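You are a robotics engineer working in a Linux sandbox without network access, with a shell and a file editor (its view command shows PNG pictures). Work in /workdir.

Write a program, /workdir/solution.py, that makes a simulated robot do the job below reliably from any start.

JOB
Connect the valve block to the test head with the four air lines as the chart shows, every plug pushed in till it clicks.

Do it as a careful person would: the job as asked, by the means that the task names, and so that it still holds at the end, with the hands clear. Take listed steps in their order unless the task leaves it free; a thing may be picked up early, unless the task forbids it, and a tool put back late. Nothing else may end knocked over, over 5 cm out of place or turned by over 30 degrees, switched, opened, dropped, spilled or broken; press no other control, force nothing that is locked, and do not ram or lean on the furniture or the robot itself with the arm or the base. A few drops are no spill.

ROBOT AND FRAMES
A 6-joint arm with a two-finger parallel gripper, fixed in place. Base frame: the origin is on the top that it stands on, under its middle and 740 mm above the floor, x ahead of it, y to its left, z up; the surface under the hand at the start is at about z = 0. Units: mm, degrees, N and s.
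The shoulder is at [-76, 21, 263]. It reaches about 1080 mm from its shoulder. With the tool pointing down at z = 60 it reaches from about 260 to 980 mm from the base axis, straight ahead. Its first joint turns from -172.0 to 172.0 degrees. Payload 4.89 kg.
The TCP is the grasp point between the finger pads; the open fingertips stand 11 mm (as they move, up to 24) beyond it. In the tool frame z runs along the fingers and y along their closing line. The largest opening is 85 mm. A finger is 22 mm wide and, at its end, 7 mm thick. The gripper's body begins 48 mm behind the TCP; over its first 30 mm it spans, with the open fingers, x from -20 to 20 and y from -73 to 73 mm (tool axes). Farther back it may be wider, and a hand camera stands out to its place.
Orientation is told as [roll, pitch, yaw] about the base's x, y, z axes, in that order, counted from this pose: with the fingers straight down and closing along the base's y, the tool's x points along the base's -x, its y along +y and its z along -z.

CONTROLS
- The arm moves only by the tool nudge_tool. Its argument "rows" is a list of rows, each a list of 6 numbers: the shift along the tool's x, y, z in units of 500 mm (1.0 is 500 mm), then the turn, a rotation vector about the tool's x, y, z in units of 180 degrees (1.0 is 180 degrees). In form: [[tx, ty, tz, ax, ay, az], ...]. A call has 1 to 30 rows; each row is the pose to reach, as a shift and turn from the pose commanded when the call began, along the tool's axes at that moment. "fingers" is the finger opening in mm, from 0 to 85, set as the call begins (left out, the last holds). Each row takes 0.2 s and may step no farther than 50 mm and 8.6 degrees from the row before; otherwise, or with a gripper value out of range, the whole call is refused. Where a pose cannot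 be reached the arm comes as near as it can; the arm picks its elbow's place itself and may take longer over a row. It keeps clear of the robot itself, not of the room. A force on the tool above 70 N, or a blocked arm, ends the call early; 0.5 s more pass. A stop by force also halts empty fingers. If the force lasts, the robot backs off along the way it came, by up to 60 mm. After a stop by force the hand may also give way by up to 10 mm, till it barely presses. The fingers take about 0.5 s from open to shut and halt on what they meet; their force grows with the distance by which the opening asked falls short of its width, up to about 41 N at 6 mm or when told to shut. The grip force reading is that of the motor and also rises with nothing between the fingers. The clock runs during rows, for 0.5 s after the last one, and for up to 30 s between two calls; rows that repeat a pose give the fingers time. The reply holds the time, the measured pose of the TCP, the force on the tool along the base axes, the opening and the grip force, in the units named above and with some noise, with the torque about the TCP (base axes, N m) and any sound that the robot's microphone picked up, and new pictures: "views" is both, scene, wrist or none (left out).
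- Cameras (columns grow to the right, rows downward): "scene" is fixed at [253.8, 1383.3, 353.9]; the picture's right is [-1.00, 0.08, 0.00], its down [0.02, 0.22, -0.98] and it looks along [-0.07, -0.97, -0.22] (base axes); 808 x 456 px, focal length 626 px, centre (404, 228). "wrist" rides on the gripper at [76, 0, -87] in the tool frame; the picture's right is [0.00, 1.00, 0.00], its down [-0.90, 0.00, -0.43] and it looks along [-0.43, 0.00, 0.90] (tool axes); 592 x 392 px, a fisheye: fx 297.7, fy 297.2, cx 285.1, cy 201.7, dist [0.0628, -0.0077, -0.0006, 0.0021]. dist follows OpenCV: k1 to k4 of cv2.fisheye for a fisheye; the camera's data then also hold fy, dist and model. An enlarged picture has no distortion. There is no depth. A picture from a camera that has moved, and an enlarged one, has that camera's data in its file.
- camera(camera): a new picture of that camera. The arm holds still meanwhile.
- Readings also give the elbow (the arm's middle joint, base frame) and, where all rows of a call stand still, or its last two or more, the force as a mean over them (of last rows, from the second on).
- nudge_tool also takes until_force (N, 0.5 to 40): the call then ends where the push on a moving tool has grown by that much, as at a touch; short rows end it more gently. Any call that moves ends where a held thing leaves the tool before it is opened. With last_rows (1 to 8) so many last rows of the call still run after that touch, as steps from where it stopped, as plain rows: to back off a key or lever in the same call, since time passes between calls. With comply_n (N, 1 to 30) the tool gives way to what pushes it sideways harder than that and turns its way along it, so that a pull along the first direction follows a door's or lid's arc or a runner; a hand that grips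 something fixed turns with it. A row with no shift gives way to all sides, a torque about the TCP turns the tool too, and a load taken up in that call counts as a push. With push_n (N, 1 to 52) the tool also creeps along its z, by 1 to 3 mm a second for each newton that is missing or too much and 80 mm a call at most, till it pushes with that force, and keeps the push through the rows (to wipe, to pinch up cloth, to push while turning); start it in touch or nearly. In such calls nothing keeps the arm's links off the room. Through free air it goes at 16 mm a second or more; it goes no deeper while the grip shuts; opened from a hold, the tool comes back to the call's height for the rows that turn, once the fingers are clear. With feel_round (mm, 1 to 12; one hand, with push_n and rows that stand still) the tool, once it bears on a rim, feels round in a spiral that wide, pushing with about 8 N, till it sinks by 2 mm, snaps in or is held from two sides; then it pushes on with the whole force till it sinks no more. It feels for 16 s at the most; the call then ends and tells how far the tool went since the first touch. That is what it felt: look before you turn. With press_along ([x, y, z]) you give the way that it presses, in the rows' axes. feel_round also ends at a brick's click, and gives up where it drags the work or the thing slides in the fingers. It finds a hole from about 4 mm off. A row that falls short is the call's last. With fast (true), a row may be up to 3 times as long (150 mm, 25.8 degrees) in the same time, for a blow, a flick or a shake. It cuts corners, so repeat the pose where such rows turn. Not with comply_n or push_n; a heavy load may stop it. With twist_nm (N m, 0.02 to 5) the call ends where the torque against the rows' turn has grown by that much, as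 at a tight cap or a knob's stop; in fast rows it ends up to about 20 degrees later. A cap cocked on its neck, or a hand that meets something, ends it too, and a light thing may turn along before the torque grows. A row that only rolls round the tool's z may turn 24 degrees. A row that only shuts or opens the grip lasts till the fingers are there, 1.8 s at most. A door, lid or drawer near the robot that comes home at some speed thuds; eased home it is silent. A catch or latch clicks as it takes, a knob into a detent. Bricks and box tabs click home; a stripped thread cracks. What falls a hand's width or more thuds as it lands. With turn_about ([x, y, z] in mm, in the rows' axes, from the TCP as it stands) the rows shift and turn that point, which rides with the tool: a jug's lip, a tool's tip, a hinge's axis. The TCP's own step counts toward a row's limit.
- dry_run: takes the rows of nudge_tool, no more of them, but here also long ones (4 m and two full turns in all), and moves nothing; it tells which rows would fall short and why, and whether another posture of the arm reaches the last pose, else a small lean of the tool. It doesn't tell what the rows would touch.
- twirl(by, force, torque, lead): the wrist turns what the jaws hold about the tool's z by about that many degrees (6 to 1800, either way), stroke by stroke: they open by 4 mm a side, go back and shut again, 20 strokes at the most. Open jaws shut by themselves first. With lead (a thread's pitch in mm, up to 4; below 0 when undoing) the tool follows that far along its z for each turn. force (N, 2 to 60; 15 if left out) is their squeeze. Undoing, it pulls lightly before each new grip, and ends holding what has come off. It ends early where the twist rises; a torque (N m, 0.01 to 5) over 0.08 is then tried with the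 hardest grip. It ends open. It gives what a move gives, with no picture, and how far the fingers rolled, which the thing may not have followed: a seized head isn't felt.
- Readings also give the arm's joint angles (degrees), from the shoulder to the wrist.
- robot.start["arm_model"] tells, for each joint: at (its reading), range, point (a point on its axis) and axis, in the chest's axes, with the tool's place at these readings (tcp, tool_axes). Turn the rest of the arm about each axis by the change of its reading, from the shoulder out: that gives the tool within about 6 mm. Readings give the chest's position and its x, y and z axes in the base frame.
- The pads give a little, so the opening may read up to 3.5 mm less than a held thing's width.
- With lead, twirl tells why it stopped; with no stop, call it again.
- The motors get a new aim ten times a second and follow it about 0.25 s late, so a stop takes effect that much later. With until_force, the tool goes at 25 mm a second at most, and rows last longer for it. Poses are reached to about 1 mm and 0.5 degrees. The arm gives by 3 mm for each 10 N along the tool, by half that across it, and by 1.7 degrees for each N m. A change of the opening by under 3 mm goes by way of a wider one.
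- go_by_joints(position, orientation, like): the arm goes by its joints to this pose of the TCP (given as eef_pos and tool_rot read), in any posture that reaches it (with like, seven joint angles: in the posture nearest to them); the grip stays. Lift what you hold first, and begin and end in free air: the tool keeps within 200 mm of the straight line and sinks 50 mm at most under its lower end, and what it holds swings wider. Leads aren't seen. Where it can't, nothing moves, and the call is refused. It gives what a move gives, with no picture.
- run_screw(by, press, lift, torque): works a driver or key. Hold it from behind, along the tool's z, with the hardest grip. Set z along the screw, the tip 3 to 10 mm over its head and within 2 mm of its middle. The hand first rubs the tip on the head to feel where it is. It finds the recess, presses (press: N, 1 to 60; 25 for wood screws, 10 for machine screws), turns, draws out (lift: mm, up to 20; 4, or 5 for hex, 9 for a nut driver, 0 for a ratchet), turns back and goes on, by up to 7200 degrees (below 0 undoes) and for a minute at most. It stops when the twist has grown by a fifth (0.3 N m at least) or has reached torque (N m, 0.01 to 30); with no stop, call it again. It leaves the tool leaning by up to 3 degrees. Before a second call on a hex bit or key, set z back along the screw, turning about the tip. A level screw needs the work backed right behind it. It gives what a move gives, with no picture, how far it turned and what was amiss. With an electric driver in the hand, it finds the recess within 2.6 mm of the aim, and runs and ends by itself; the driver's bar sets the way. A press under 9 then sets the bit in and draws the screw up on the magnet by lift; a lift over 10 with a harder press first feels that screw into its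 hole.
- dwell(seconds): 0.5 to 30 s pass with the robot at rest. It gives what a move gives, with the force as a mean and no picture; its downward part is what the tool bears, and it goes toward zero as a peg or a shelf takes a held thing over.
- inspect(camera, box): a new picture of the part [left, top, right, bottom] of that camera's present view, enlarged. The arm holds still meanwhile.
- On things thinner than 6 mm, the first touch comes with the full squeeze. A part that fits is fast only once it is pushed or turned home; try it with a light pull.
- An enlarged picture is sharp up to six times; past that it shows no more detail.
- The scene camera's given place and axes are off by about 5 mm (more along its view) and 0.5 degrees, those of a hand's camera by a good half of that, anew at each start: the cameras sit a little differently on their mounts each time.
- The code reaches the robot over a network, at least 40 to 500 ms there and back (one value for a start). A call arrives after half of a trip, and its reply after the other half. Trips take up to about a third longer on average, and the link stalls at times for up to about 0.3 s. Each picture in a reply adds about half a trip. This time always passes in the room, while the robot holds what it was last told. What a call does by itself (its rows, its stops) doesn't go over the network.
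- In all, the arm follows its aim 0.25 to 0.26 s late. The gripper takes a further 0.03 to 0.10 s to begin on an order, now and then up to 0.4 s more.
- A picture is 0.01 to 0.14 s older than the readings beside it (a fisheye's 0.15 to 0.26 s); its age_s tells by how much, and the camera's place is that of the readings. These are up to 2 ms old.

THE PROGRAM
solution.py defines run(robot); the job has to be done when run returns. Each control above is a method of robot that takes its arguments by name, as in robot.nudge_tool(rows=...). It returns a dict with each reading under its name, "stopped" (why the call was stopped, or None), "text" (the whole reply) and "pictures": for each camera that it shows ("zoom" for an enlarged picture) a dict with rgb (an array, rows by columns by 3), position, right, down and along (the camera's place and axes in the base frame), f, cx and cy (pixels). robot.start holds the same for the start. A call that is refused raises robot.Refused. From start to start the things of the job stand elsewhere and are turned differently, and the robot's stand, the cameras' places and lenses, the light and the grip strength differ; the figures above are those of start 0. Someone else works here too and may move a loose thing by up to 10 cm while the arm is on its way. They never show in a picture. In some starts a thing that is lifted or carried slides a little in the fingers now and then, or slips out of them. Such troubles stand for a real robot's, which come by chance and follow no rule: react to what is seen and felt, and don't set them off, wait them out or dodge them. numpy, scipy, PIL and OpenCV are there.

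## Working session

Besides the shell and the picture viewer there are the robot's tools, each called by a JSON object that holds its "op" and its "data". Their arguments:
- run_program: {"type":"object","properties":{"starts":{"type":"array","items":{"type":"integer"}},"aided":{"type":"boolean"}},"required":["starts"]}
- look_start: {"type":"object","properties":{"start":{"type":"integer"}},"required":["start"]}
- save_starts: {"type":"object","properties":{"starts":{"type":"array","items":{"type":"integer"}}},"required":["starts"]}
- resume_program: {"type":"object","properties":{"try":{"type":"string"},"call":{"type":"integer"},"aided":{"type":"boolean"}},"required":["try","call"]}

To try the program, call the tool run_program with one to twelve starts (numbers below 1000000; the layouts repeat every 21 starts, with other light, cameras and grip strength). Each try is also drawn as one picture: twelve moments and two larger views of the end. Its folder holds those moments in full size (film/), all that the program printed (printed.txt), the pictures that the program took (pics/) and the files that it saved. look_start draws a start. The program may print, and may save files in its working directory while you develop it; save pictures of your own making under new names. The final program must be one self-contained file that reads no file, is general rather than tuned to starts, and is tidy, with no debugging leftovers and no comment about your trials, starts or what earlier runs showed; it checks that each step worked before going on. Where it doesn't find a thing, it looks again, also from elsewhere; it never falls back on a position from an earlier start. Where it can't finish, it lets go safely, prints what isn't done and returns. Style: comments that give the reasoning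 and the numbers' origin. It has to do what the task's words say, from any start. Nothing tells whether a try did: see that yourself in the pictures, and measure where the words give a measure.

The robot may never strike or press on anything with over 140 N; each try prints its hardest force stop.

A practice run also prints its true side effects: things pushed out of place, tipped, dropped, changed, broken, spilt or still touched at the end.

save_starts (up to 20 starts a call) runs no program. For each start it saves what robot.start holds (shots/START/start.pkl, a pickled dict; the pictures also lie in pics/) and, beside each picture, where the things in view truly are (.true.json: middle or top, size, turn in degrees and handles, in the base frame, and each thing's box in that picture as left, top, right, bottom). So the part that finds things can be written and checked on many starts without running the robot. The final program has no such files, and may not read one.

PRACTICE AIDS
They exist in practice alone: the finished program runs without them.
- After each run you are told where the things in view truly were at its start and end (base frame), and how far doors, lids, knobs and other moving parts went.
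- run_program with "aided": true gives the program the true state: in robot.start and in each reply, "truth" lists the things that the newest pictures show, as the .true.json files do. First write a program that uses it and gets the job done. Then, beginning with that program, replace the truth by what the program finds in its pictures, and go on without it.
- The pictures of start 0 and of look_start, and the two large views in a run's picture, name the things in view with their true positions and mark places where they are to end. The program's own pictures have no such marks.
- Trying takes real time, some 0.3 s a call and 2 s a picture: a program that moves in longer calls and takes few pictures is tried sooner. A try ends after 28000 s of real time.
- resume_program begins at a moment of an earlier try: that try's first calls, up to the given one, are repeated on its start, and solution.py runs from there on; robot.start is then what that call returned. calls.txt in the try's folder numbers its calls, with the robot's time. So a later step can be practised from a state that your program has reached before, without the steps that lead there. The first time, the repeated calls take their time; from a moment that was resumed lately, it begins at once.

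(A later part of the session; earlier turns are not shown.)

{"op": "run_program", "data": {"starts": [10,2,12,20]}}

```text
start 10: the program ran to its end; ended at 1373 s after 944 calls; force stops 0; side effects: al red line a on the floor; al red line b on the floor; picture: runs/014_start10/film.png
truly, at the start (base frame, mm): blue air line middle [390.0, -511.0, 4.0]; blue air plug middle [387.0, -787.0, 7.0], turned -4.0 degrees; blue air plug middle [393.0, -234.0, 7.0], turned -2.0 degrees; yellow air line middle [463.0, -412.0, 4.0]; yellow air plug middle [485.0, -687.0, 7.0], turned 3.0 degrees; yellow air plug middle [418.0, -141.0, 7.0], turned 13.0 degrees; green air line middle [357.0, -492.0, 4.0]; green air plug middle [352.0, -769.0, 7.0], turned -10.0 degrees; green air plug middle [363.0, -216.0, 7.0], turned -5.0 degrees; red air line middle [459.0, -465.0, 5.0]; red air plug middle [422.0, -734.0, 7.0], turned 179.0 degrees; red air plug middle [565.0, -214.0, -8.0], turned 39.0 degrees
truly, at the end (base frame, mm): blue air line middle [390.0, -512.0, 4.0]; blue air plug middle [388.0, -789.0, 7.0], turned -83.0 degrees; blue air plug middle [398.0, -235.0, 7.0], turned -5.0 degrees; yellow air line middle [434.0, -530.0, 20.0]; yellow air plug middle [296.0, -635.0, 40.0], turned -83.0 degrees; yellow air plug middle [297.0, -445.0, 40.0], turned -89.0 degrees; green air line middle [387.0, -505.0, 7.0]; green air plug middle [358.0, -780.0, 7.0], turned 170.0 degrees; green air plug middle [382.0, -231.0, 8.0], turned 14.0 degrees; red air line middle [547.0, -679.0, -736.0]; red air plug middle [772.0, -584.0, -733.0], turned -94.0 degrees
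  2.1] F [-0.6 -1.  -0.6] True
   try 0 -2 tip [ 1.1 -0.3 -1.8] F [0.1 0.4 0.5] True
   try 0 4 tip [ 0.1 -0.3  4. ] F [ 0.2  0.7 -0.5] True
   try 0 -4 tip [ 0.5 -0.2 -5.4] F [ 0.2 -1.3 -0.2] True
   try 2 0 tip [ 2.4 -0.2  0.1] F [ 0.6 -1.3  0.1] True
   try -2 0 tip [-2.1 -0.2 -0.6] F [-1.2 -0.7 -0.2] True
survey 976 r: y:(261 -29 7 h70),(-148 -226 7 h161) g:(-102 -71 7 h171),(441 -95 8 h9) b:(-111 -102 7 h180),(439 -112 7 h-3)
  at port 4 angles [90. 26. -0.] gap 13.9 F [ 0.6 -0.4 -1.5]
   try 0 0 tip [-0.3  0.9  0. ] F [-0.5 -1.2 -0.4] True
   try 0 2 tip [-0.9  0.1  1.7] F [-0.4 -1.3 -1.3] True
   try 0 -2 tip [ 0.1  0.2 -2.3] F [-0.3  0.   1. ] True
   try 0 4 tip [0.3 0.1 3.8] F [ 1.3 -0.1 -0.3] True
   try 0 -4 tip [-0.2 -0.1 -4.2] F [ 0.6 -0.   0. ] True
   try 2 0 tip [ 2.2 -0.1 -0.1] F [-0.3 -0.4  0.1] True
   try -2 0 tip [-2.3  0.4 -0.1] F [ 0.7 -0.4 -0.6] True
survey 1090 r: y:(267 -30 7 h67),(-154 -238 7 h164) g:(-102 -71 7 h171),(440 -95 7 h9) b:(-111 -101 7 h-180),(438 -112 7 h-4)
blue line moved to free its plug
survey 1159 r: y:(266 -30 10 h68),(-153 -238 7 h163) g:(-101 -71 7 h171),(440 -95 9 h9) b:(-111 -102 7 h179),(437 -113 7 h-5)
  at port 4 angles [90. 26.  0.] gap 13.7 F [-0.4  0.2 -0.1]
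   try 0 0 tip [-0.5  3.2 -0.5] F [-0.4  1.2 -0.6] True
   push [-0.8 13.1 -0.9] F [  0.4 -11.5  -2.2] ['snap'] False
   pull [-0.5 12.9 -0.7] F [-1.   8.8 -1.6] False
yellow plug clicked into head port 1
survey 1236 r: y:(-149 -249 7 h166) g:(-101 -72 7 h171),(441 -95 9 h10) b:(-111 -102 7 h179),(438 -113 7 h-4)
  at port 1 angles [90. 18. -0.] gap 14.0 F [0.6 0.8 0.2]
   try 0 0 tip [ 0.3 -1.1  0.6] F [-0.3 -0.7  0.2] True
   try 0 2 tip [ 0.3 -0.8  1.7] F [-0.5  0.1 -0.3] True
   try 0 -2 tip [-0.5 -1.4 -1.8] F [ 1.  -1.3 -0.3] True
   try 0 4 tip [ 0.1 -1.5  4.5] F [1.  0.4 0.3] True
   try 0 -4 tip [-0.7 -1.6 -3.7] F [-0.1 -1.   1.1] True
   try 2 0 tip [ 1.6 -1.4  0.3] F [ 0.4 -1.6 -0.5] True
   try -2 0 tip [-1.4 -0.6  0.4] F [-0.  -0.7  0.9] True
survey 1322 r: y:(11 -31 7 h101) g:(-101 -70 7 h170),(442 -94 8 h9) b:(-111 -102 7 h179),(438 -112 7 h-4)
  at port 1 angles [90. 18.  0.] gap 13.9 F [-0.7  0.3  0.2]
   try 0 0 tip [-0.8  2.8  0.1] F [-0.1 -0.4  0.7] True
   push [-0.9 13.4  0. ] F [-2.8 -9.2  1.3] ['snap'] False
   pull [-0.8 13.3  0.1] F [-3.4  7.5  0.6] False
yellow plug clicked into valve port 2
survey 1373 r: y: g:(-102 -73 7 h171),(441 -96 7 h8) b:(-111 -102 7 h179),(438 -113 7 h-5)
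TROUBLE no plug can be gripped
seated 2

start 2: the program ran to its end; ended at 2386 s after 2508 calls; force stops 3, the hardest at 70 N; side effects: al blue line a on the floor; al blue line b on the floor; al yellow line a on the floor; al yellow line b on the floor; al red line a on the floor; al red line b on the floor; picture: runs/014_start2/film.png
truly, at the start (base frame, mm): blue air line middle [399.0, 326.0, 5.0]; blue air plug middle [662.0, 244.0, 7.0], turned -110.0 degrees; blue air plug middle [129.0, 369.0, 7.0], turned 88.0 degrees; yellow air line middle [512.0, 342.0, 4.0]; yellow air plug middle [784.0, 372.0, 7.0], turned -78.0 degrees; yellow air plug middle [241.0, 379.0, 8.0], turned 130.0 degrees; green air line middle [303.0, 256.0, 4.0]; green air plug middle [580.0, 243.0, 7.0], turned 84.0 degrees; green air plug middle [27.0, 267.0, 7.0], turned 86.0 degrees; red air line middle [491.0, 420.0, 4.0]; red air plug middle [767.0, 438.0, 7.0], turned 91.0 degrees; red air plug middle [214.0, 412.0, 7.0], turned -91.0 degrees
truly, at the end (base frame, mm): blue air line middle [208.0, 632.0, -734.0]; blue air plug middle [429.0, 594.0, -730.0], turned 146.0 degrees; blue air plug middle [94.0, 849.0, -733.0], turned -176.0 degrees; yellow air line middle [662.0, 475.0, -735.0]; yellow air plug middle [477.0, 653.0, -733.0], turned -150.0 degrees; green air line middle [302.0, 256.0, 4.0]; green air plug middle [579.0, 243.0, 7.0], turned 80.0 degrees; green air plug middle [26.0, 267.0, 7.0], turned 83.0 degrees; red air line middle [323.0, 580.0, -736.0]; red air plug middle [54.0, 630.0, -732.0], turned 172.0 degrees
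36),(333 -27 13 h54)
  at port 5 angles [-90. -30.  -0.] gap 13.9 F [-0.1  1.1  1.2]
   try 0 0 tip [-0.6 -0.4 -0.4] F [-0.7 -0.6 -0.7] True
   try 0 2 tip [ 0.2 -0.6  1.3] F [ 0.2 -1.1 -0.1] True
   try 0 -2 tip [-1.1 -0.2 -2. ] F [-0.2 -1.2  0.4] True
   try 0 4 tip [ 0.3 -0.6  3.4] F [ 0.2 -0.8 -0.4] True
   try 0 -4 tip [ 0.3  1.2 -3.7] F [ 0.2 -0.6 -0.9] True
   try 2 0 tip [ 2.  -0.4 -1.2] F [-0.1 -0.6  0.8] True
   try -2 0 tip [-0.7 -0.5  0.9] F [ 0.3 -1.4  1. ] True
survey 1109 r: y:(-251 -119 7 h-177),(185 -323 -80 h-50) g:(546 -32 7 h-2),(-1 -9 7 h180) b:(-113 -52 7 h133),(334 -29 14 h50)
survey 1364 r: y:(-250 -119 7 h-177),(185 -322 -79 h-50) g:(546 -32 7 h-2),(-1 -8 7 h179) b:(-113 -52 7 h133),(334 -29 15 h50)
survey 1388 r: y:(-249 -119 7 h-177),(186 -322 -79 h-50) g:(546 -32 7 h-2),(-1 -9 7 h180) b:(-113 -52 7 h133),(334 -29 15 h50)
survey 1412 r: y:(-250 -119 7 h-177),(186 -322 -80 h-50) g:(547 -32 7 h-2),(-1 -8 7 h180) b:(-113 -52 7 h133),(334 -29 14 h50)
blue line moved to free its plug
survey 1463 r: y:(-257 -115 9 h-180),(-256 -115 7 h180) g:(546 -32 7 h-2),(-0 -9 7 h-180) b:(336 -110 7 h42),(-119 -61 7 h129)
  at port 6 angles [-90. -30.   0.] gap 13.7 F [ 0.2 -0.3 -1.1]
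   try 0 0 tip [0.4 1.1 0.1] F [-0.3 -0.7 -0.9] True
   try 0 2 tip [-0.5 -0.2  2.8] F [ 0.1  0.1 -0.6] True
   try 0 -2 tip [ 0.6  0.2 -2.4] F [-0.3 -0.4 -0.6] True
   try 0 4 tip [-0.  -0.3  4.5] F [-0.  -0.4 -0.2] True
   try 0 -4 tip [ 0.5 -0.4 -4.7] F [-0.  -1.1 -0.7] True
   try 2 0 tip [ 2.7  0.1 -0.1] F [-0.5 -0.6  0.1] True
   try -2 0 tip [-2.4 -0.4  0.3] F [ 0.7 -1.1 -1.2] True
survey 1578 r: y:(-249 -114 7 h175) g:(-1 -7 7 h180),(546 -31 7 h-2) b:(-127 -87 7 h142),(320 -24 15 h57)
blue line moved to free its plug
survey 1633 r: y: g:(547 -32 7 h-2),(-1 -9 7 h179) b:(-93 -245 7 h179),(432 -127 7 h30)
  at port 6 angles [-90. -30.   0.] gap 13.8 F [0.4 0.2 0.5]
   try 0 0 tip [ 0.1  1.8 -0.9] F [ 1.5 -0.7 -0.8] True
   try 0 2 tip [0.  0.  1.3] F [-0.2 -0.5 -0.3] True
   try 0 -2 tip [-0.2  0.6 -2.1] F [-0.2 -1.1  0.1] True
   try 0 4 tip [-0.5 -0.2  3.7] F [ 1.1  0.1 -0.3] True
   try 0 -4 tip [-0.8 -0.2 -4.1] F [-0.7 -1.5 -1. ] True
   try 2 0 tip [ 1.5  0.9 -0.5] F [-0.4 -0.5 -0.7] True
   try -2 0 tip [-2.4 -0.3  0.2] F [-0.3 -0.5 -0.8] True
survey 1945 r: y: g:(547 -32 7 h-2),(-1 -8 7 h179) b:(-100 -248 7 h178),(317 -25 15 h78)
blue line moved to free its plug
survey 2198 r: y: g:(547 -32 7 h-2),(-1 -8 7 h179) b:
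TROUBLE no plug can be gripped
seated 0

start 12: the program ran to its end; ended at 2996 s after 2654 calls; force stops 0; side effects: al blue line a on the floor; al blue line b on the floor; picture: runs/014_start12/film.png
truly, at the start (base frame, mm): blue air line middle [533.0, 379.0, 7.0]; blue air plug middle [795.0, 454.0, 7.0], turned 115.0 degrees; blue air plug middle [261.0, 342.0, 7.0], turned -84.0 degrees; yellow air line middle [502.0, 342.0, 5.0]; yellow air plug middle [776.0, 361.0, 7.0], turned -93.0 degrees; yellow air plug middle [246.0, 257.0, 7.0], turned 133.0 degrees; green air line middle [376.0, 307.0, 4.0]; green air plug middle [652.0, 304.0, 7.0], turned 80.0 degrees; green air plug middle [99.0, 311.0, 7.0], turned 87.0 degrees; red air line middle [436.0, 382.0, 7.0]; red air plug middle [711.0, 374.0, 7.0], turned -93.0 degrees; red air plug middle [162.0, 416.0, 7.0], turned 81.0 degrees
truly, at the end (base frame, mm): yellow air line middle [420.0, 380.0, 25.0]; yellow air plug middle [535.0, 246.0, 40.0], turned 24.0 degrees; yellow air plug middle [345.0, 247.0, 40.0], turned -176.0 degrees; green air line middle [382.0, 389.0, 12.0]; green air plug middle [595.0, 305.0, 7.0], turned -138.0 degrees; green air plug middle [225.0, 246.0, 39.0], turned 101.0 degrees; red air line middle [294.0, 457.0, -42.0]; red air plug middle [302.0, 562.0, -259.0], turned -93.0 degrees; red air plug middle [305.0, 246.0, 40.0], turned -180.0 degrees; air line chart middle [812.0, 26.0, 133.0], turned -152.0 degrees
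: y: g:(-94 -78 7 h157),(435 -106 7 h16) b:
  at port 7 angles [-90. -26.   0.] gap 14.1 F [ 0.6  0.1 -0.1]
   try 0 0 tip [-0.1  1.   1. ] F [-0.3  0.  -0.8] True
   try 0 2 tip [-0.9  1.   2.4] F [-0.3 -0.3  0.2] True
   try 0 -2 tip [ 0.8  0.8 -4. ] F [ 0.8 -1.3 -0.2] True
   try 0 4 tip [-0.8  0.9  3.5] F [ 0.1 -1.2 -0.9] True
   try 0 -4 tip [-0.   2.1 -2.5] F [-0.3  0.  -0.3] True
   try 2 0 tip [ 0.4  1.4 -0.7] F [ 0.4 -1.3  0.1] True
   try -2 0 tip [-3.8  0.9  0.3] F [-0.3  0.   0.4] True
survey 2639 r: y: g:(-94 -83 7 h158),(431 -80 7 h24) b:
  at port 7 angles [-90. -26.   0.] gap 13.8 F [-0.6 -0.2 -0.1]
   try 0 0 tip [-0.2  0.6  0.3] F [ 0.2 -1.2  0.4] True
   try 0 2 tip [-1.1  0.5  1.5] F [ 0.2 -0.9 -0.3] True
   try 0 -2 tip [-0.2  1.5 -3. ] F [ 0.1 -0.7 -0.5] True
   try 0 4 tip [-1.9  0.6  4.2] F [-0.4 -0.4 -0.4] True
   try 0 -4 tip [ 0.5  1.6 -4.5] F [-0.6 -0.8 -0.6] True
   try 2 0 tip [ 1.   0.9 -0.5] F [-1.3 -0.8  0. ] True
   try -2 0 tip [-1.7  0.9 -1. ] F [ 0.6 -0.7 -0.4] True
survey 2735 r: y: g:(-93 -87 7 h160),(420 -59 7 h32) b:
  at port 7 angles [-90. -26.  -0.] gap 14.0 F [ 1.1 -0.4  0.5]
   try 0 0 tip [1.4 0.9 1.1] F [-0.8 -0.6  0. ] True
   try 0 2 tip [-0.5  0.7  1.9] F [-0.4 -0.9 -0.4] True
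   try 0 -2 tip [-0.3  2.  -1.8] F [-0.5 -0.3 -0.7] True
   try 0 4 tip [1.2 0.8 2.2] F [-0.4 -1.1 -0.6] True
   try 0 -4 tip [-0.1  1.6 -3.9] F [-0.2  0.4  0.6] True
   try 2 0 tip [2.4 0.9 2.3] F [ 0.9 -0.8 -0.7] True
   try -2 0 tip [-2.4  1.3  0.1] F [ 0.4 -0.6 -0.1] True
survey 2827 r: y: g:(-94 -89 7 h158),(439 -112 7 h15) b:
  at port 7 angles [-90. -26.   0.] gap 14.1 F [-0.8 -0.4 -0.1]
   try 0 0 tip [1.4 0.6 1. ] F [-0.4 -0.1 -1.2] True
   try 0 2 tip [0.4 0.6 2.2] F [ 0.2 -0.2 -0.1] True
   try 0 -2 tip [-0.9  3.2 -2.5] F [-1.5 -0.8  0. ] True
   push [-0.9 12.7 -1.8] F [ -1.3 -10.3   0.3] ['snap'] False
   pull [-1.1 12.8 -1.6] F [-4.6 10.4  4.5] True
green plug clicked into head port 4
survey 2895 r: y: g:(-94 -94 7 h162) b:
  at port 2 angles [90. 18. -0.] gap 13.3 F [ 1.   0.1 -0.7]
   try 0 0 tip [-0.1 -0.4 -0.4] F [-0.3  0.  -1. ] True
   try 0 2 tip [-1.1 -1.5  1.6] F [ 0.3 -0.9 -0.4] True
   try 0 -2 tip [-0.6 -1.3 -3.2] F [-0.4  0.2 -0.7] True
   try 0 4 tip [-0.6 -1.5  2.6] F [ 0.2 -1.2 -0.3] True
   try 0 -4 tip [ 0.1 -1.3 -2.9] F [-0.7 -0.6  0.2] True
   try 2 0 tip [ 2.2 -1.6  0.8] F [-0.6 -0.8 -0.2] True
   try -2 0 tip [-1.2 -0.5  0.3] F [-0.9 -1.3 -1.2] True
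survey 2979 r: y: g:(-18 -72 7 h132) b:
seated 4

start 20: the program ran to its end; ended at 3100 s after 2375 calls; force stops 0; side effects: none; picture: runs/014_start20/film.png
truly, at the start (base frame, mm): blue air line middle [598.0, 191.0, 6.0]; blue air plug middle [868.0, 247.0, 8.0], turned 115.0 degrees; blue air plug middle [326.0, 144.0, 8.0], turned -97.0 degrees; yellow air line middle [589.0, 351.0, 4.0]; yellow air plug middle [865.0, 364.0, 7.0], turned -80.0 degrees; yellow air plug middle [313.0, 338.0, 7.0], turned 91.0 degrees; green air line middle [590.0, 219.0, 5.0]; green air plug middle [859.0, 175.0, 7.0], turned -107.0 degrees; green air plug middle [328.0, 176.0, 7.0], turned 115.0 degrees; red air line middle [516.0, 203.0, 5.0]; red air plug middle [786.0, 147.0, 7.0], turned 80.0 degrees; red air plug middle [245.0, 244.0, 7.0], turned -94.0 degrees
truly, at the end (base frame, mm): blue air line middle [574.0, 324.0, 3.0]; blue air plug middle [710.0, 459.0, -129.0], turned -73.0 degrees; blue air plug middle [415.0, 146.0, 40.0], turned -5.0 degrees; yellow air line middle [549.0, 274.0, 20.0]; yellow air plug middle [684.0, 146.0, 40.0], turned -173.0 degrees; yellow air plug middle [494.0, 146.0, 40.0], turned 174.0 degrees; green air line middle [569.0, 359.0, 4.0]; green air plug middle [845.0, 354.0, 7.0], turned -95.0 degrees; green air plug middle [297.0, 320.0, 7.0], turned 101.0 degrees; red air line middle [510.0, 282.0, 21.0]; red air plug middle [454.0, 146.0, 40.0], turned 7.0 degrees
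0 tip [ 1.3 -0.6 -0.4] F [-0.4 -0.8 -0.2] True
   try -2 0 tip [-2.1 -0.8  0.2] F [ 0.  -1.2 -0.1] True
survey 2487 r:(-185 -103 7 h170),(268 -25 39 h80) y: g:(-254 -126 7 h170),(292 -167 7 h4) b:(-315 -142 7 h-179),(236 -145 7 h35)
  at port 5 angles [90. 26. -0.] gap 14.0 F [0. 0. 0.]
   try 0 0 tip [ 0.4  4.2 -0.2] F [0.4 0.1 0.9] True
   push [ 0.4 12.7 -0.4] F [-0.7 -9.  -1.1] ['snap'] False
   pull [ 0.4 12.8 -0.2] F [0.6 6.9 0.1] False
red plug clicked into head port 2
survey 2544 r:(-185 -103 7 h170) y: g:(292 -167 7 h4),(-253 -126 7 h171) b:(-314 -142 7 h-179),(235 -145 7 h-3)
  at port 3 angles [90. 18.  0.] gap 14.2 F [-0.3  0.3 -0.2]
   try 0 0 tip [0.6 1.8 0.2] F [-0.7 -1.  -0.8] True
   try 0 2 tip [0.6 0.7 2.5] F [ 0.2 -0.1 -0.2] True
   try 0 -2 tip [ 0.8  2.8 -1.1] F [-0.4  0.6  0. ] True
   push [ 0.7 12.8 -0.9] F [  0.2 -10.7   1.5] ['snap'] False
   pull [ 0.7 12.9 -0.7] F [0.6 5.4 0.9] False
red plug clicked into valve port 4
survey 2617 r: y: g:(-228 -137 7 h158),(303 -193 7 h14) b:(-281 -138 7 h170),(266 -182 7 h3)
blue line moved to free its plug
survey 2680 r: y: g:(-229 -134 7 h163),(307 -201 5 h8) b:(-119 -172 7 h177),(420 -206 9 h-26)
  at port 6 angles [-90. -30.  -0.] gap 13.9 F [-0.2 -0.4 -0.3]
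   try 0 0 tip [ 0.3  1.  -0.7] F [ 0.6 -0.7  0.1] True
   try 0 2 tip [ 0.7 -1.   2.2] F [ 0.3  0.2 -0.7] True
   try 0 -2 tip [-0.7 -0.5 -1.7] F [-0.7 -1.4  0.5] True
   try 0 4 tip [-1.2 -0.8  4. ] F [ 0.2 -0.7 -0.2] True
   try 0 -4 tip [ 1.1 -1.  -3.9] F [ 0.4 -0.2  0.6] True
   try 2 0 tip [ 1.9 -0.5 -0.8] F [-0.9 -0.8  0.2] True
   try -2 0 tip [-2.7 -0.8 -0.2] F [-0.8 -0.6 -0.6] True
survey 2782 r: y: g:(-228 -135 7 h163),(309 -203 8 h8) b:(-123 -177 7 h178),(362 -49 15 h38)
blue line moved to free its plug
survey 2825 r: y: g:(-228 -135 7 h162),(308 -205 7 h6) b:(-130 -176 7 h176),(387 -98 13 h18)
  at port 6 angles [-90. -30.  -0.] gap 13.4 F [-0.1  0.1  0.2]
   try 0 0 tip [-0.1  2.6  0.6] F [ 0.3 -0.7 -0.1] True
   push [ 0.3 11.9  0.1] F [  1.4 -13.4   0.8] ['snap'] False
   pull [ 0.2 11.8  0.1] F [1.2 2.5 0.4] False
blue plug clicked into head port 3
survey 2892 r: y: g:(-228 -135 7 h162),(309 -205 7 h7) b:(-126 -176 7 h175)
blue line moved to free its plug
survey 2957 r: y: g:(367 -246 7 h-12),(-146 -63 7 h158) b:(-118 -58 7 h159)
blue line moved to free its plug
survey 3032 r: y: g:(368 -246 7 h-11),(-166 -228 7 h-163) b:
green line moved to free its plug
survey 3099 r: y: g: b:
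TROUBLE no plug can be gripped
seated 5
```

```bash
cd /workdir; wc -l src/*.py dev/*.py; ls runs | tail -30; cat src/p1_base.py
```

```text
   378 src/p1_base.py
   134 src/p2_room.py
   198 src/p3_bench.py
   106 src/p4_chart.py
   266 src/p5_lines.py
   230 src/p6_grips.py
   215 src/p7_job.py
    27 dev/base0.py
    22 dev/common.py
    46 dev/lib0.py
    11 dev/m1.py
    29 dev/m2.py
    17 dev/m3.py
    25 dev/m4.py
    21 dev/m5.py
    27 dev/m6.py
    38 dev/m7.py
    18 dev/m8.py
    29 dev/m9.py
     8 dev/sh.py
  1527 dev/sol.py
    30 dev/x_collect.py
    66 dev/x_v1.py
  3468 total
009_start0
009_start1
009_start14
009_start3
010_start3
011_start0
011_start1
011_start17
011_start7
012_start10
012_start11
012_start2
012_start3
012_start4
012_start5
012_start6
012_start8
012_start9
013_start12
013_start13
013_start14
013_start15
013_start16
013_start18
013_start19
013_start20
014_start10
014_start12
014_start2
014_start20
"""Connect a valve block to a test head with four air lines, as a chart shows.

The ports are found with the fixed camera and measured with the hand's camera,
the chart is read, and then one plug after the other is looked for, picked up,
measured in the fingers and pushed in till it clicks.  A plug that can't be
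gripped where it lies is first brought into the open by its hose.

Units are mm, degrees and N.  Once the ports are known, all places are in the
bench frame: origin on the table under the leftmost port, x to the right along
the ports, y into the ports, z up.
"""
import dataclasses
import functools
import itertools

import cv2
import numpy as np
from scipy import ndimage
from scipy.optimize import least_squares, linear_sum_assignment
from scipy.sparse import coo_matrix
from scipy.sparse.csgraph import connected_components, dijkstra
from scipy.spatial import cKDTree
from scipy.spatial.transform import Rotation

X, Y, Z = np.eye(3)
TOOL_DOWN = np.diag([-1.0, 1.0, -1.0])  # the tool's axes at orientation [0, 0, 0]


class Trouble(Exception):
    """A step that can't be done; the text says which."""


def unit(v):
    v = np.asarray(v, float)
    return v / np.maximum(np.linalg.norm(v, axis=-1, keepdims=True), 1e-9)


def norm(v):
    return np.linalg.norm(v, axis=-1)


def wrap(angle):
    return (angle + 180.0) % 360.0 - 180.0


def turn(axis, angle):
    return Rotation.from_rotvec(np.asarray(axis) * angle, degrees=True).as_matrix()


def turn_between(a, b):
    """The rotation vector (degrees, in a's axes) that takes orientation a to b."""
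    return Rotation.from_matrix(a.T @ b).as_rotvec(degrees=True)


def direction(heading, pitch=0.0):
    h, p = np.radians(heading), np.radians(pitch)
    return np.array([np.cos(h) * np.cos(p), np.sin(h) * np.cos(p), np.sin(p)])


def heading_of(v):
    return np.degrees(np.arctan2(v[1], v[0]))


def pitch_of(v):
    return np.degrees(np.arctan2(v[2], np.hypot(v[0], v[1])))


def hand(heading, lean=0.0, roll=0.0):
    """Tool axes with the camera behind, looking toward `heading`; the fingers
    point `lean` degrees ahead of straight down."""
    angles = [heading, -lean, roll]
    return Rotation.from_euler("ZYX", angles, degrees=True).as_matrix() @ TOOL_DOWN


def hand_angles(R):
    heading, lean, roll = Rotation.from_matrix(R @ TOOL_DOWN).as_euler("ZYX", degrees=True)
    return np.array([heading, -lean, roll])


def spaced(poses, step, angle):
    """The same path with no step longer than `step` mm or `angle` degrees."""
    path = [poses[0]]
    for k, (p1, R1) in enumerate(poses[1:], 2):
        p0, R0 = path[-1]
        w = turn_between(R0, R1)
        n = int(np.ceil(max(norm(p1 - p0) / step, norm(w) / angle) - 1e-3))
        n = max(n, int(k == len(poses) and len(path) == 1))
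        path += [(p0 + (p1 - p0) * i / n, R0 @ turn(w, i / n)) for i in range(1, n + 1)]
    return path


# ---------------------------------------------------------------- pictures

class View:
    """A picture with its camera's place (pos) and axes (rows right, down, along)."""

    def __init__(self, picture):
        self.rgb = np.asarray(picture["rgb"])
        self.pos = np.array(picture["position"], float)
        self.axes = np.array([picture[k] for k in ("right", "down", "along")], float)
        self.f = np.array([picture["f"], picture.get("fy", picture["f"])], float)
        self.centre = np.array([picture["cx"], picture["cy"]], float) - 0.5
        self.dist = picture["dist"] if picture.get("model") == "fisheye" else None
        self.size = np.array(self.rgb.shape[1::-1])
        self.hidden = np.zeros(self.rgb.shape[:2], bool)  # covered by the robot

    def moved(self, pos, axes):
        other = object.__new__(View)
        other.__dict__.update(self.__dict__, pos=pos, axes=axes)
        return other

    def corrected(self, error):
        """With the mounting error (shift, rotation vector; camera axes) taken out."""
        return self.moved(self.pos + error[:3] @ self.axes, turn(error[3:], 1).T @ self.axes)

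    def in_frame(self, origin, axes):
        return self.moved((self.pos - origin) @ axes, self.axes @ axes)

    def _stretch(self, t):
        k, t2 = self.dist, t * t
        return 1 + t2 * (k[0] + t2 * (k[1] + t2 * (k[2] + t2 * k[3])))

    def project(self, points):
        q = (np.asarray(points, float) - self.pos) @ self.axes.T
        if self.dist is None:
            scale = 1 / np.maximum(q[..., 2], 1e-3)
        else:
            r = np.hypot(q[..., 0], q[..., 1]) + 1e-9
            t = np.arctan2(r, q[..., 2])
            scale = t * self._stretch(np.minimum(t, 1.4)) / r
        return self.centre + self.f * q[..., :2] * scale[..., None]

    def rays(self, pixels):
        m = (np.asarray(pixels, float) - self.centre) / self.f
        if self.dist is None:
            return unit(np.concatenate([m, np.ones_like(m[..., :1])], -1)) @ self.axes
        r = norm(m)[..., None] + 1e-9
        t = r
        for _ in range(10):
            t = r / self._stretch(t)
        return np.concatenate([m / r * np.sin(t), np.cos(t)], -1) @ self.axes

    def on_plane(self, pixels, offset, normal=Z):
        d = self.rays(pixels)
        return self.pos + d * ((offset - self.pos @ normal) / (d @ normal))[..., None]

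    def inside(self, pixels, margin=0):
        return np.all((pixels >= margin) & (pixels <= self.size - 1 - margin), -1)

    def pixel_size(self, points):
        """The width (mm) that one pixel covers at these points."""
        return norm(np.asarray(points) - self.pos) / self.f[0]

    def patch(self, middle, across, up, half, step):
        """The picture's content on a plane, squared up; also each pixel's offsets."""
        a, b = np.meshgrid(np.arange(-half[0], half[0] + 1e-6, step),
                           -np.arange(-half[1], half[1] + 1e-6, step))
        uv = self.project(middle + a[..., None] * across + b[..., None] * up)
        uv = uv.astype(np.float32)
        image = cv2.remap(self.rgb, uv[..., 0], uv[..., 1], cv2.INTER_CUBIC)
        return image.astype(np.float32), a, b


def sample(image, pixels, order=1):
    coords = [pixels[..., 1].ravel(), pixels[..., 0].ravel()]
    values = ndimage.map_coordinates(image, coords, order=order, mode="nearest")
    return values.reshape(pixels.shape[:-1])


def crossing(origins, rays):
    """The point nearest to all the rays."""
    across = [np.eye(3) - np.outer(d, d) for d in rays]
    return np.linalg.lstsq(sum(across), sum(m @ o for m, o in zip(across, origins)), rcond=None)[0]


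# ---------------------------------------------------------------- the arm

class Kinematics:
    """Joint angles for a tool pose, in closed form, from the robot's own arm model.

    It keeps to the posture that the arm starts in: elbow up, wrist outward.
    """

    def __init__(self, start):
        model = start["arm_model"]
        at = np.array(model["point"], float) + start["chest position"]
        axis = np.array(model["axis"], float)
        tcp = np.array(model["tcp"], float) + start["chest position"]

        def flat(v):
            return norm(v - axis[1] * (v @ axis[1]))

        self.shoulder = np.array([at[0, 0], at[0, 1], at[1, 2]])
        self.upper, self.fore = flat(at[3] - at[1]), flat(at[4] - at[3])
        self.tool = (tcp - at[5]) @ axis[6]
        wrist = tcp - self.tool * axis[6]
        self.offset = (wrist - self.shoulder) @ axis[1]
        self.link = (at[5] - wrist) @ axis[5]
        self.limits = np.array(model["range"], float)

    def solve(self, p, R):
        """The seven joint readings and points along the wrist's housings, or None."""
        wrist = p - self.tool * R[:, 2]
        d = wrist - self.shoulder
        r = np.hypot(d[0], d[1])
        if r < self.offset + 30:
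            return None
        q1 = np.arctan2(d[1], d[0]) - np.arcsin(self.offset / r)
        out = np.array([np.cos(q1), np.sin(q1), 0.0])
        left = np.array([-out[1], out[0], 0.0])
        link = unit(np.cross(left, R[:, 2]))
        d = d + self.link * link
        span = np.hypot(d @ out, d[2])
        bend = (span ** 2 - self.upper ** 2 - self.fore ** 2) / (2 * self.upper * self.fore)
        if abs(bend) > 1:
            return None
        q4 = np.arccos(bend)
        q2 = np.arctan2(d @ out, d[2]) - np.arctan2(self.fore * np.sin(q4), self.upper + self.fore * bend)
        q5 = q2 + q4 - np.arctan2(link[2], -link @ out)
        q6 = np.arccos(np.clip(R[:, 2] @ left, -1, 1))
        q7 = np.arctan2(np.cross(link, R[:, 0]) @ R[:, 2], link @ R[:, 0])
        q = np.degrees([q1, q2, 0.0, q4, q5, q6, q7])
        middle = self.limits.mean(1)
        joint = wrist + self.link * link
        elbow = self.shoulder + self.upper * (np.sin(q2) * out + np.cos(q2) * Z)
        end = joint - self.offset * left
        points = [wrist, joint, joint - 0.5 * self.offset * left, end, 0.7 * end + 0.3 * elbow]
        return middle + wrap(q - middle), np.array(points)


class Arm:
    """The robot, with poses and pictures told in the working frame."""

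    def __init__(self, robot):
        self.robot = robot
        self.kinematics = Kinematics(robot.start)
        self.origin, self.axes = np.zeros(3), np.eye(3)
        self.camera_error = np.zeros(6)
        self.heard = []
        self.take(robot.start)
        self.picture = robot.start["pictures"]["wrist"]
        self.mount = View(self.picture).in_frame(self.p, self.R)  # the hand's camera in the tool's axes

    def take(self, reply):
        self.reply = reply
        base = Rotation.from_euler("xyz", reply["tool_rot"], degrees=True).as_matrix()
        self.p = (np.array(reply["eef_pos"]) - self.origin) @ self.axes
        self.R = self.axes.T @ base @ TOOL_DOWN
        self.force = np.array(reply.get("mean force", reply["ft_force"])) @ self.axes
        self.gap = reply["finger_gap"]
        self.joints = np.array(reply["joint angles"])
        self.stopped = reply["stopped"] or next((key for key in reply if "out of reach" in key), None)
        if reply.get("heard"):
            self.heard.append(str(reply["heard"]))

    @property
    def pose(self):
        return self.p, self.R

    def set_frame(self, origin, axes):
        self.origin, self.axes = origin, axes
        self.take(dict(self.reply, heard=None))

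    def to_base(self, p):
        return self.origin + np.asarray(p) @ self.axes.T

    def from_base(self, p):
        return (np.asarray(p) - self.origin) @ self.axes

    def solve(self, p, R):
        """Joint angles and wrist points of a pose that is clear of all joint stops."""
        found = self.kinematics.solve(self.to_base(p), self.axes @ R)
        if found is None:
            return None
        q, points = found
        # Margins: the model is good to about a degree; a straight elbow or
        # wrist makes the tool's motion jerky.
        margin = np.array([5, 5, 0, 6, 4, 5, 4])
        low, high = self.kinematics.limits.T
        if np.any(q < low + margin) or np.any(q > high - margin) or q[3] < 18 or not 20 < abs(q[5]) < 160:
            return None
        if q[3] > np.interp(q[4], (50, 90, 110), (128, 146, 158)):  # the hand would meet the upper arm
            return None
        return q, self.from_base(points)

    def joints_allow(self, poses):
        """Whether all poses are in reach without a joint running over its stop."""
        last = None
        for pose in poses:
            found = self.solve(*pose)
            if found is None or (last is not None and np.abs(found[0] - last).max() > 90):
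                return False
            last = found[0]
        return True

    def robot_allows(self, poses):
        """The robot's own check, which also knows where the arm would meet itself."""
        picks = np.unique(np.linspace(0, len(poses) - 1, 30).round().astype(int))
        reply = self.robot.dry_run(rows=self.rows([poses[k] for k in picks]))
        return "would fall short" not in reply["text"]

    def rows(self, poses):
        return np.array([[*((p - self.p) @ self.R / 500), *(turn_between(self.R, R) / 180)]
                         for p, R in poses]).tolist()

    def follow(self, poses, step=45.0, angle=8.0, hold=0, views="none", **options):
        """Go through the poses; False if the robot ended the motion early."""
        path = spaced([self.pose, *poses], step, angle)[1:]
        path += path[-1:] * hold
        while path:
            # A call starts from the pose reached, which may be a little off the path.
            path = spaced([self.pose, path[0]], 49.0, 8.5)[1:] + path[1:]
            part, path = path[:30], path[30:]
            self.take(self.robot.nudge_tool(rows=self.rows(part), views="none" if path else views, **options))
            if self.stopped:
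                return False
        return True

    def go(self, p=None, R=None, **options):
        return self.follow([(self.p if p is None else p, self.R if R is None else R)], **options)

    def go_exactly(self, p, R, within=0.4):
        """Poses are reached to about 1 mm only; small moves take out the rest."""
        for _ in range(4):
            if norm(self.p - p) < within and norm(turn_between(self.R, R)) < 0.6:
                break
            self.go(p, R, hold=1)

    def route(self, start, end, height, bulge=0.0, spin=None):
        """Poses from start to end by way of this height, round the robot's base.  The
        hand turns by `spin`, or else the way that keeps the last joint off its stop."""
        (p0, R0), (p1, R1) = start, end
        axis = self.from_base(self.kinematics.shoulder) * (1, 1, 0)
        a0 = hand_angles(R0)
        change = wrap(hand_angles(R1) - a0)
        ends = [self.kinematics.solve(self.to_base(p), self.axes @ R) for p, R in (start, end)]
        if spin is None and all(e is not None for e in ends):
            dq = ends[1][0] - ends[0][0]
            spin = dq[0] - dq[6]
        change[0] += 360 * np.round(((spin or 0) - change[0]) / 360)
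        r0, r1 = norm((p0 - axis)[:2]), norm((p1 - axis)[:2])
        b0, swing = heading_of(p0 - axis), wrap(heading_of(p1 - axis) - heading_of(p0 - axis))
        z0, z1 = max(p0[2], height), max(p1[2], height)
        n = int(max((norm(p1 - p0) + 2 * bulge) / 40, norm(change) / 7.5)) + 1
        across = [(axis + (r0 + (r1 - r0) * t + bulge * np.sin(np.pi * t)) * direction(b0 + swing * t)
                   + (z0 + (z1 - z0) * t) * Z, hand(*(a0 + change * t))) for t in np.linspace(0, 1, n + 1)]
        return spaced([start, *across, end], 45.0, 8.0)

    def camera_pose(self, place, heading, lean):
        """The tool pose that puts the hand's camera at this place."""
        R = hand(heading, lean)
        return np.asarray(place, float) - R @ self.mount.pos, R

    def view(self, picture):
        """A picture of the hand's camera as a view in the working frame."""
        return View(picture).corrected(self.camera_error).in_frame(self.origin, self.axes)

    def look(self, poses=(), **options):
        """Go through the poses and take a picture.  The fisheye's pictures are up to
        0.26 s old and the arm settles late, hence two rows at rest."""
        if not self.follow(list(poses) or [self.pose], hold=2, views="wrist", **options):
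            self.go(hold=2, views="wrist")
        self.picture = self.reply["pictures"]["wrist"]
        return self.view(self.picture)

    def zoom(self, camera, picture, pixels, margin, least):
        """An enlarged picture of the part of `picture` that holds these pixels."""
        size = np.array(picture["rgb"].shape[1::-1])
        low, high = pixels.min(0) - margin, pixels.max(0) + margin
        half = np.minimum(np.maximum(high - low, least), size) / 2
        middle = np.clip((low + high) / 2, half, size - half)
        box = [int(round(v)) for v in (*(middle - half), *(middle + half))]
        return self.robot.inspect(camera=camera, box=box)["pictures"]["zoom"]

    def close_up(self, points, margin):
        """An enlarged view of these points from the hand's camera."""
        pixels = self.mount.corrected(self.camera_error).project((np.asarray(points) - self.p) @ self.R)
        return self.view(self.zoom("wrist", self.picture, pixels, margin, 60))
```

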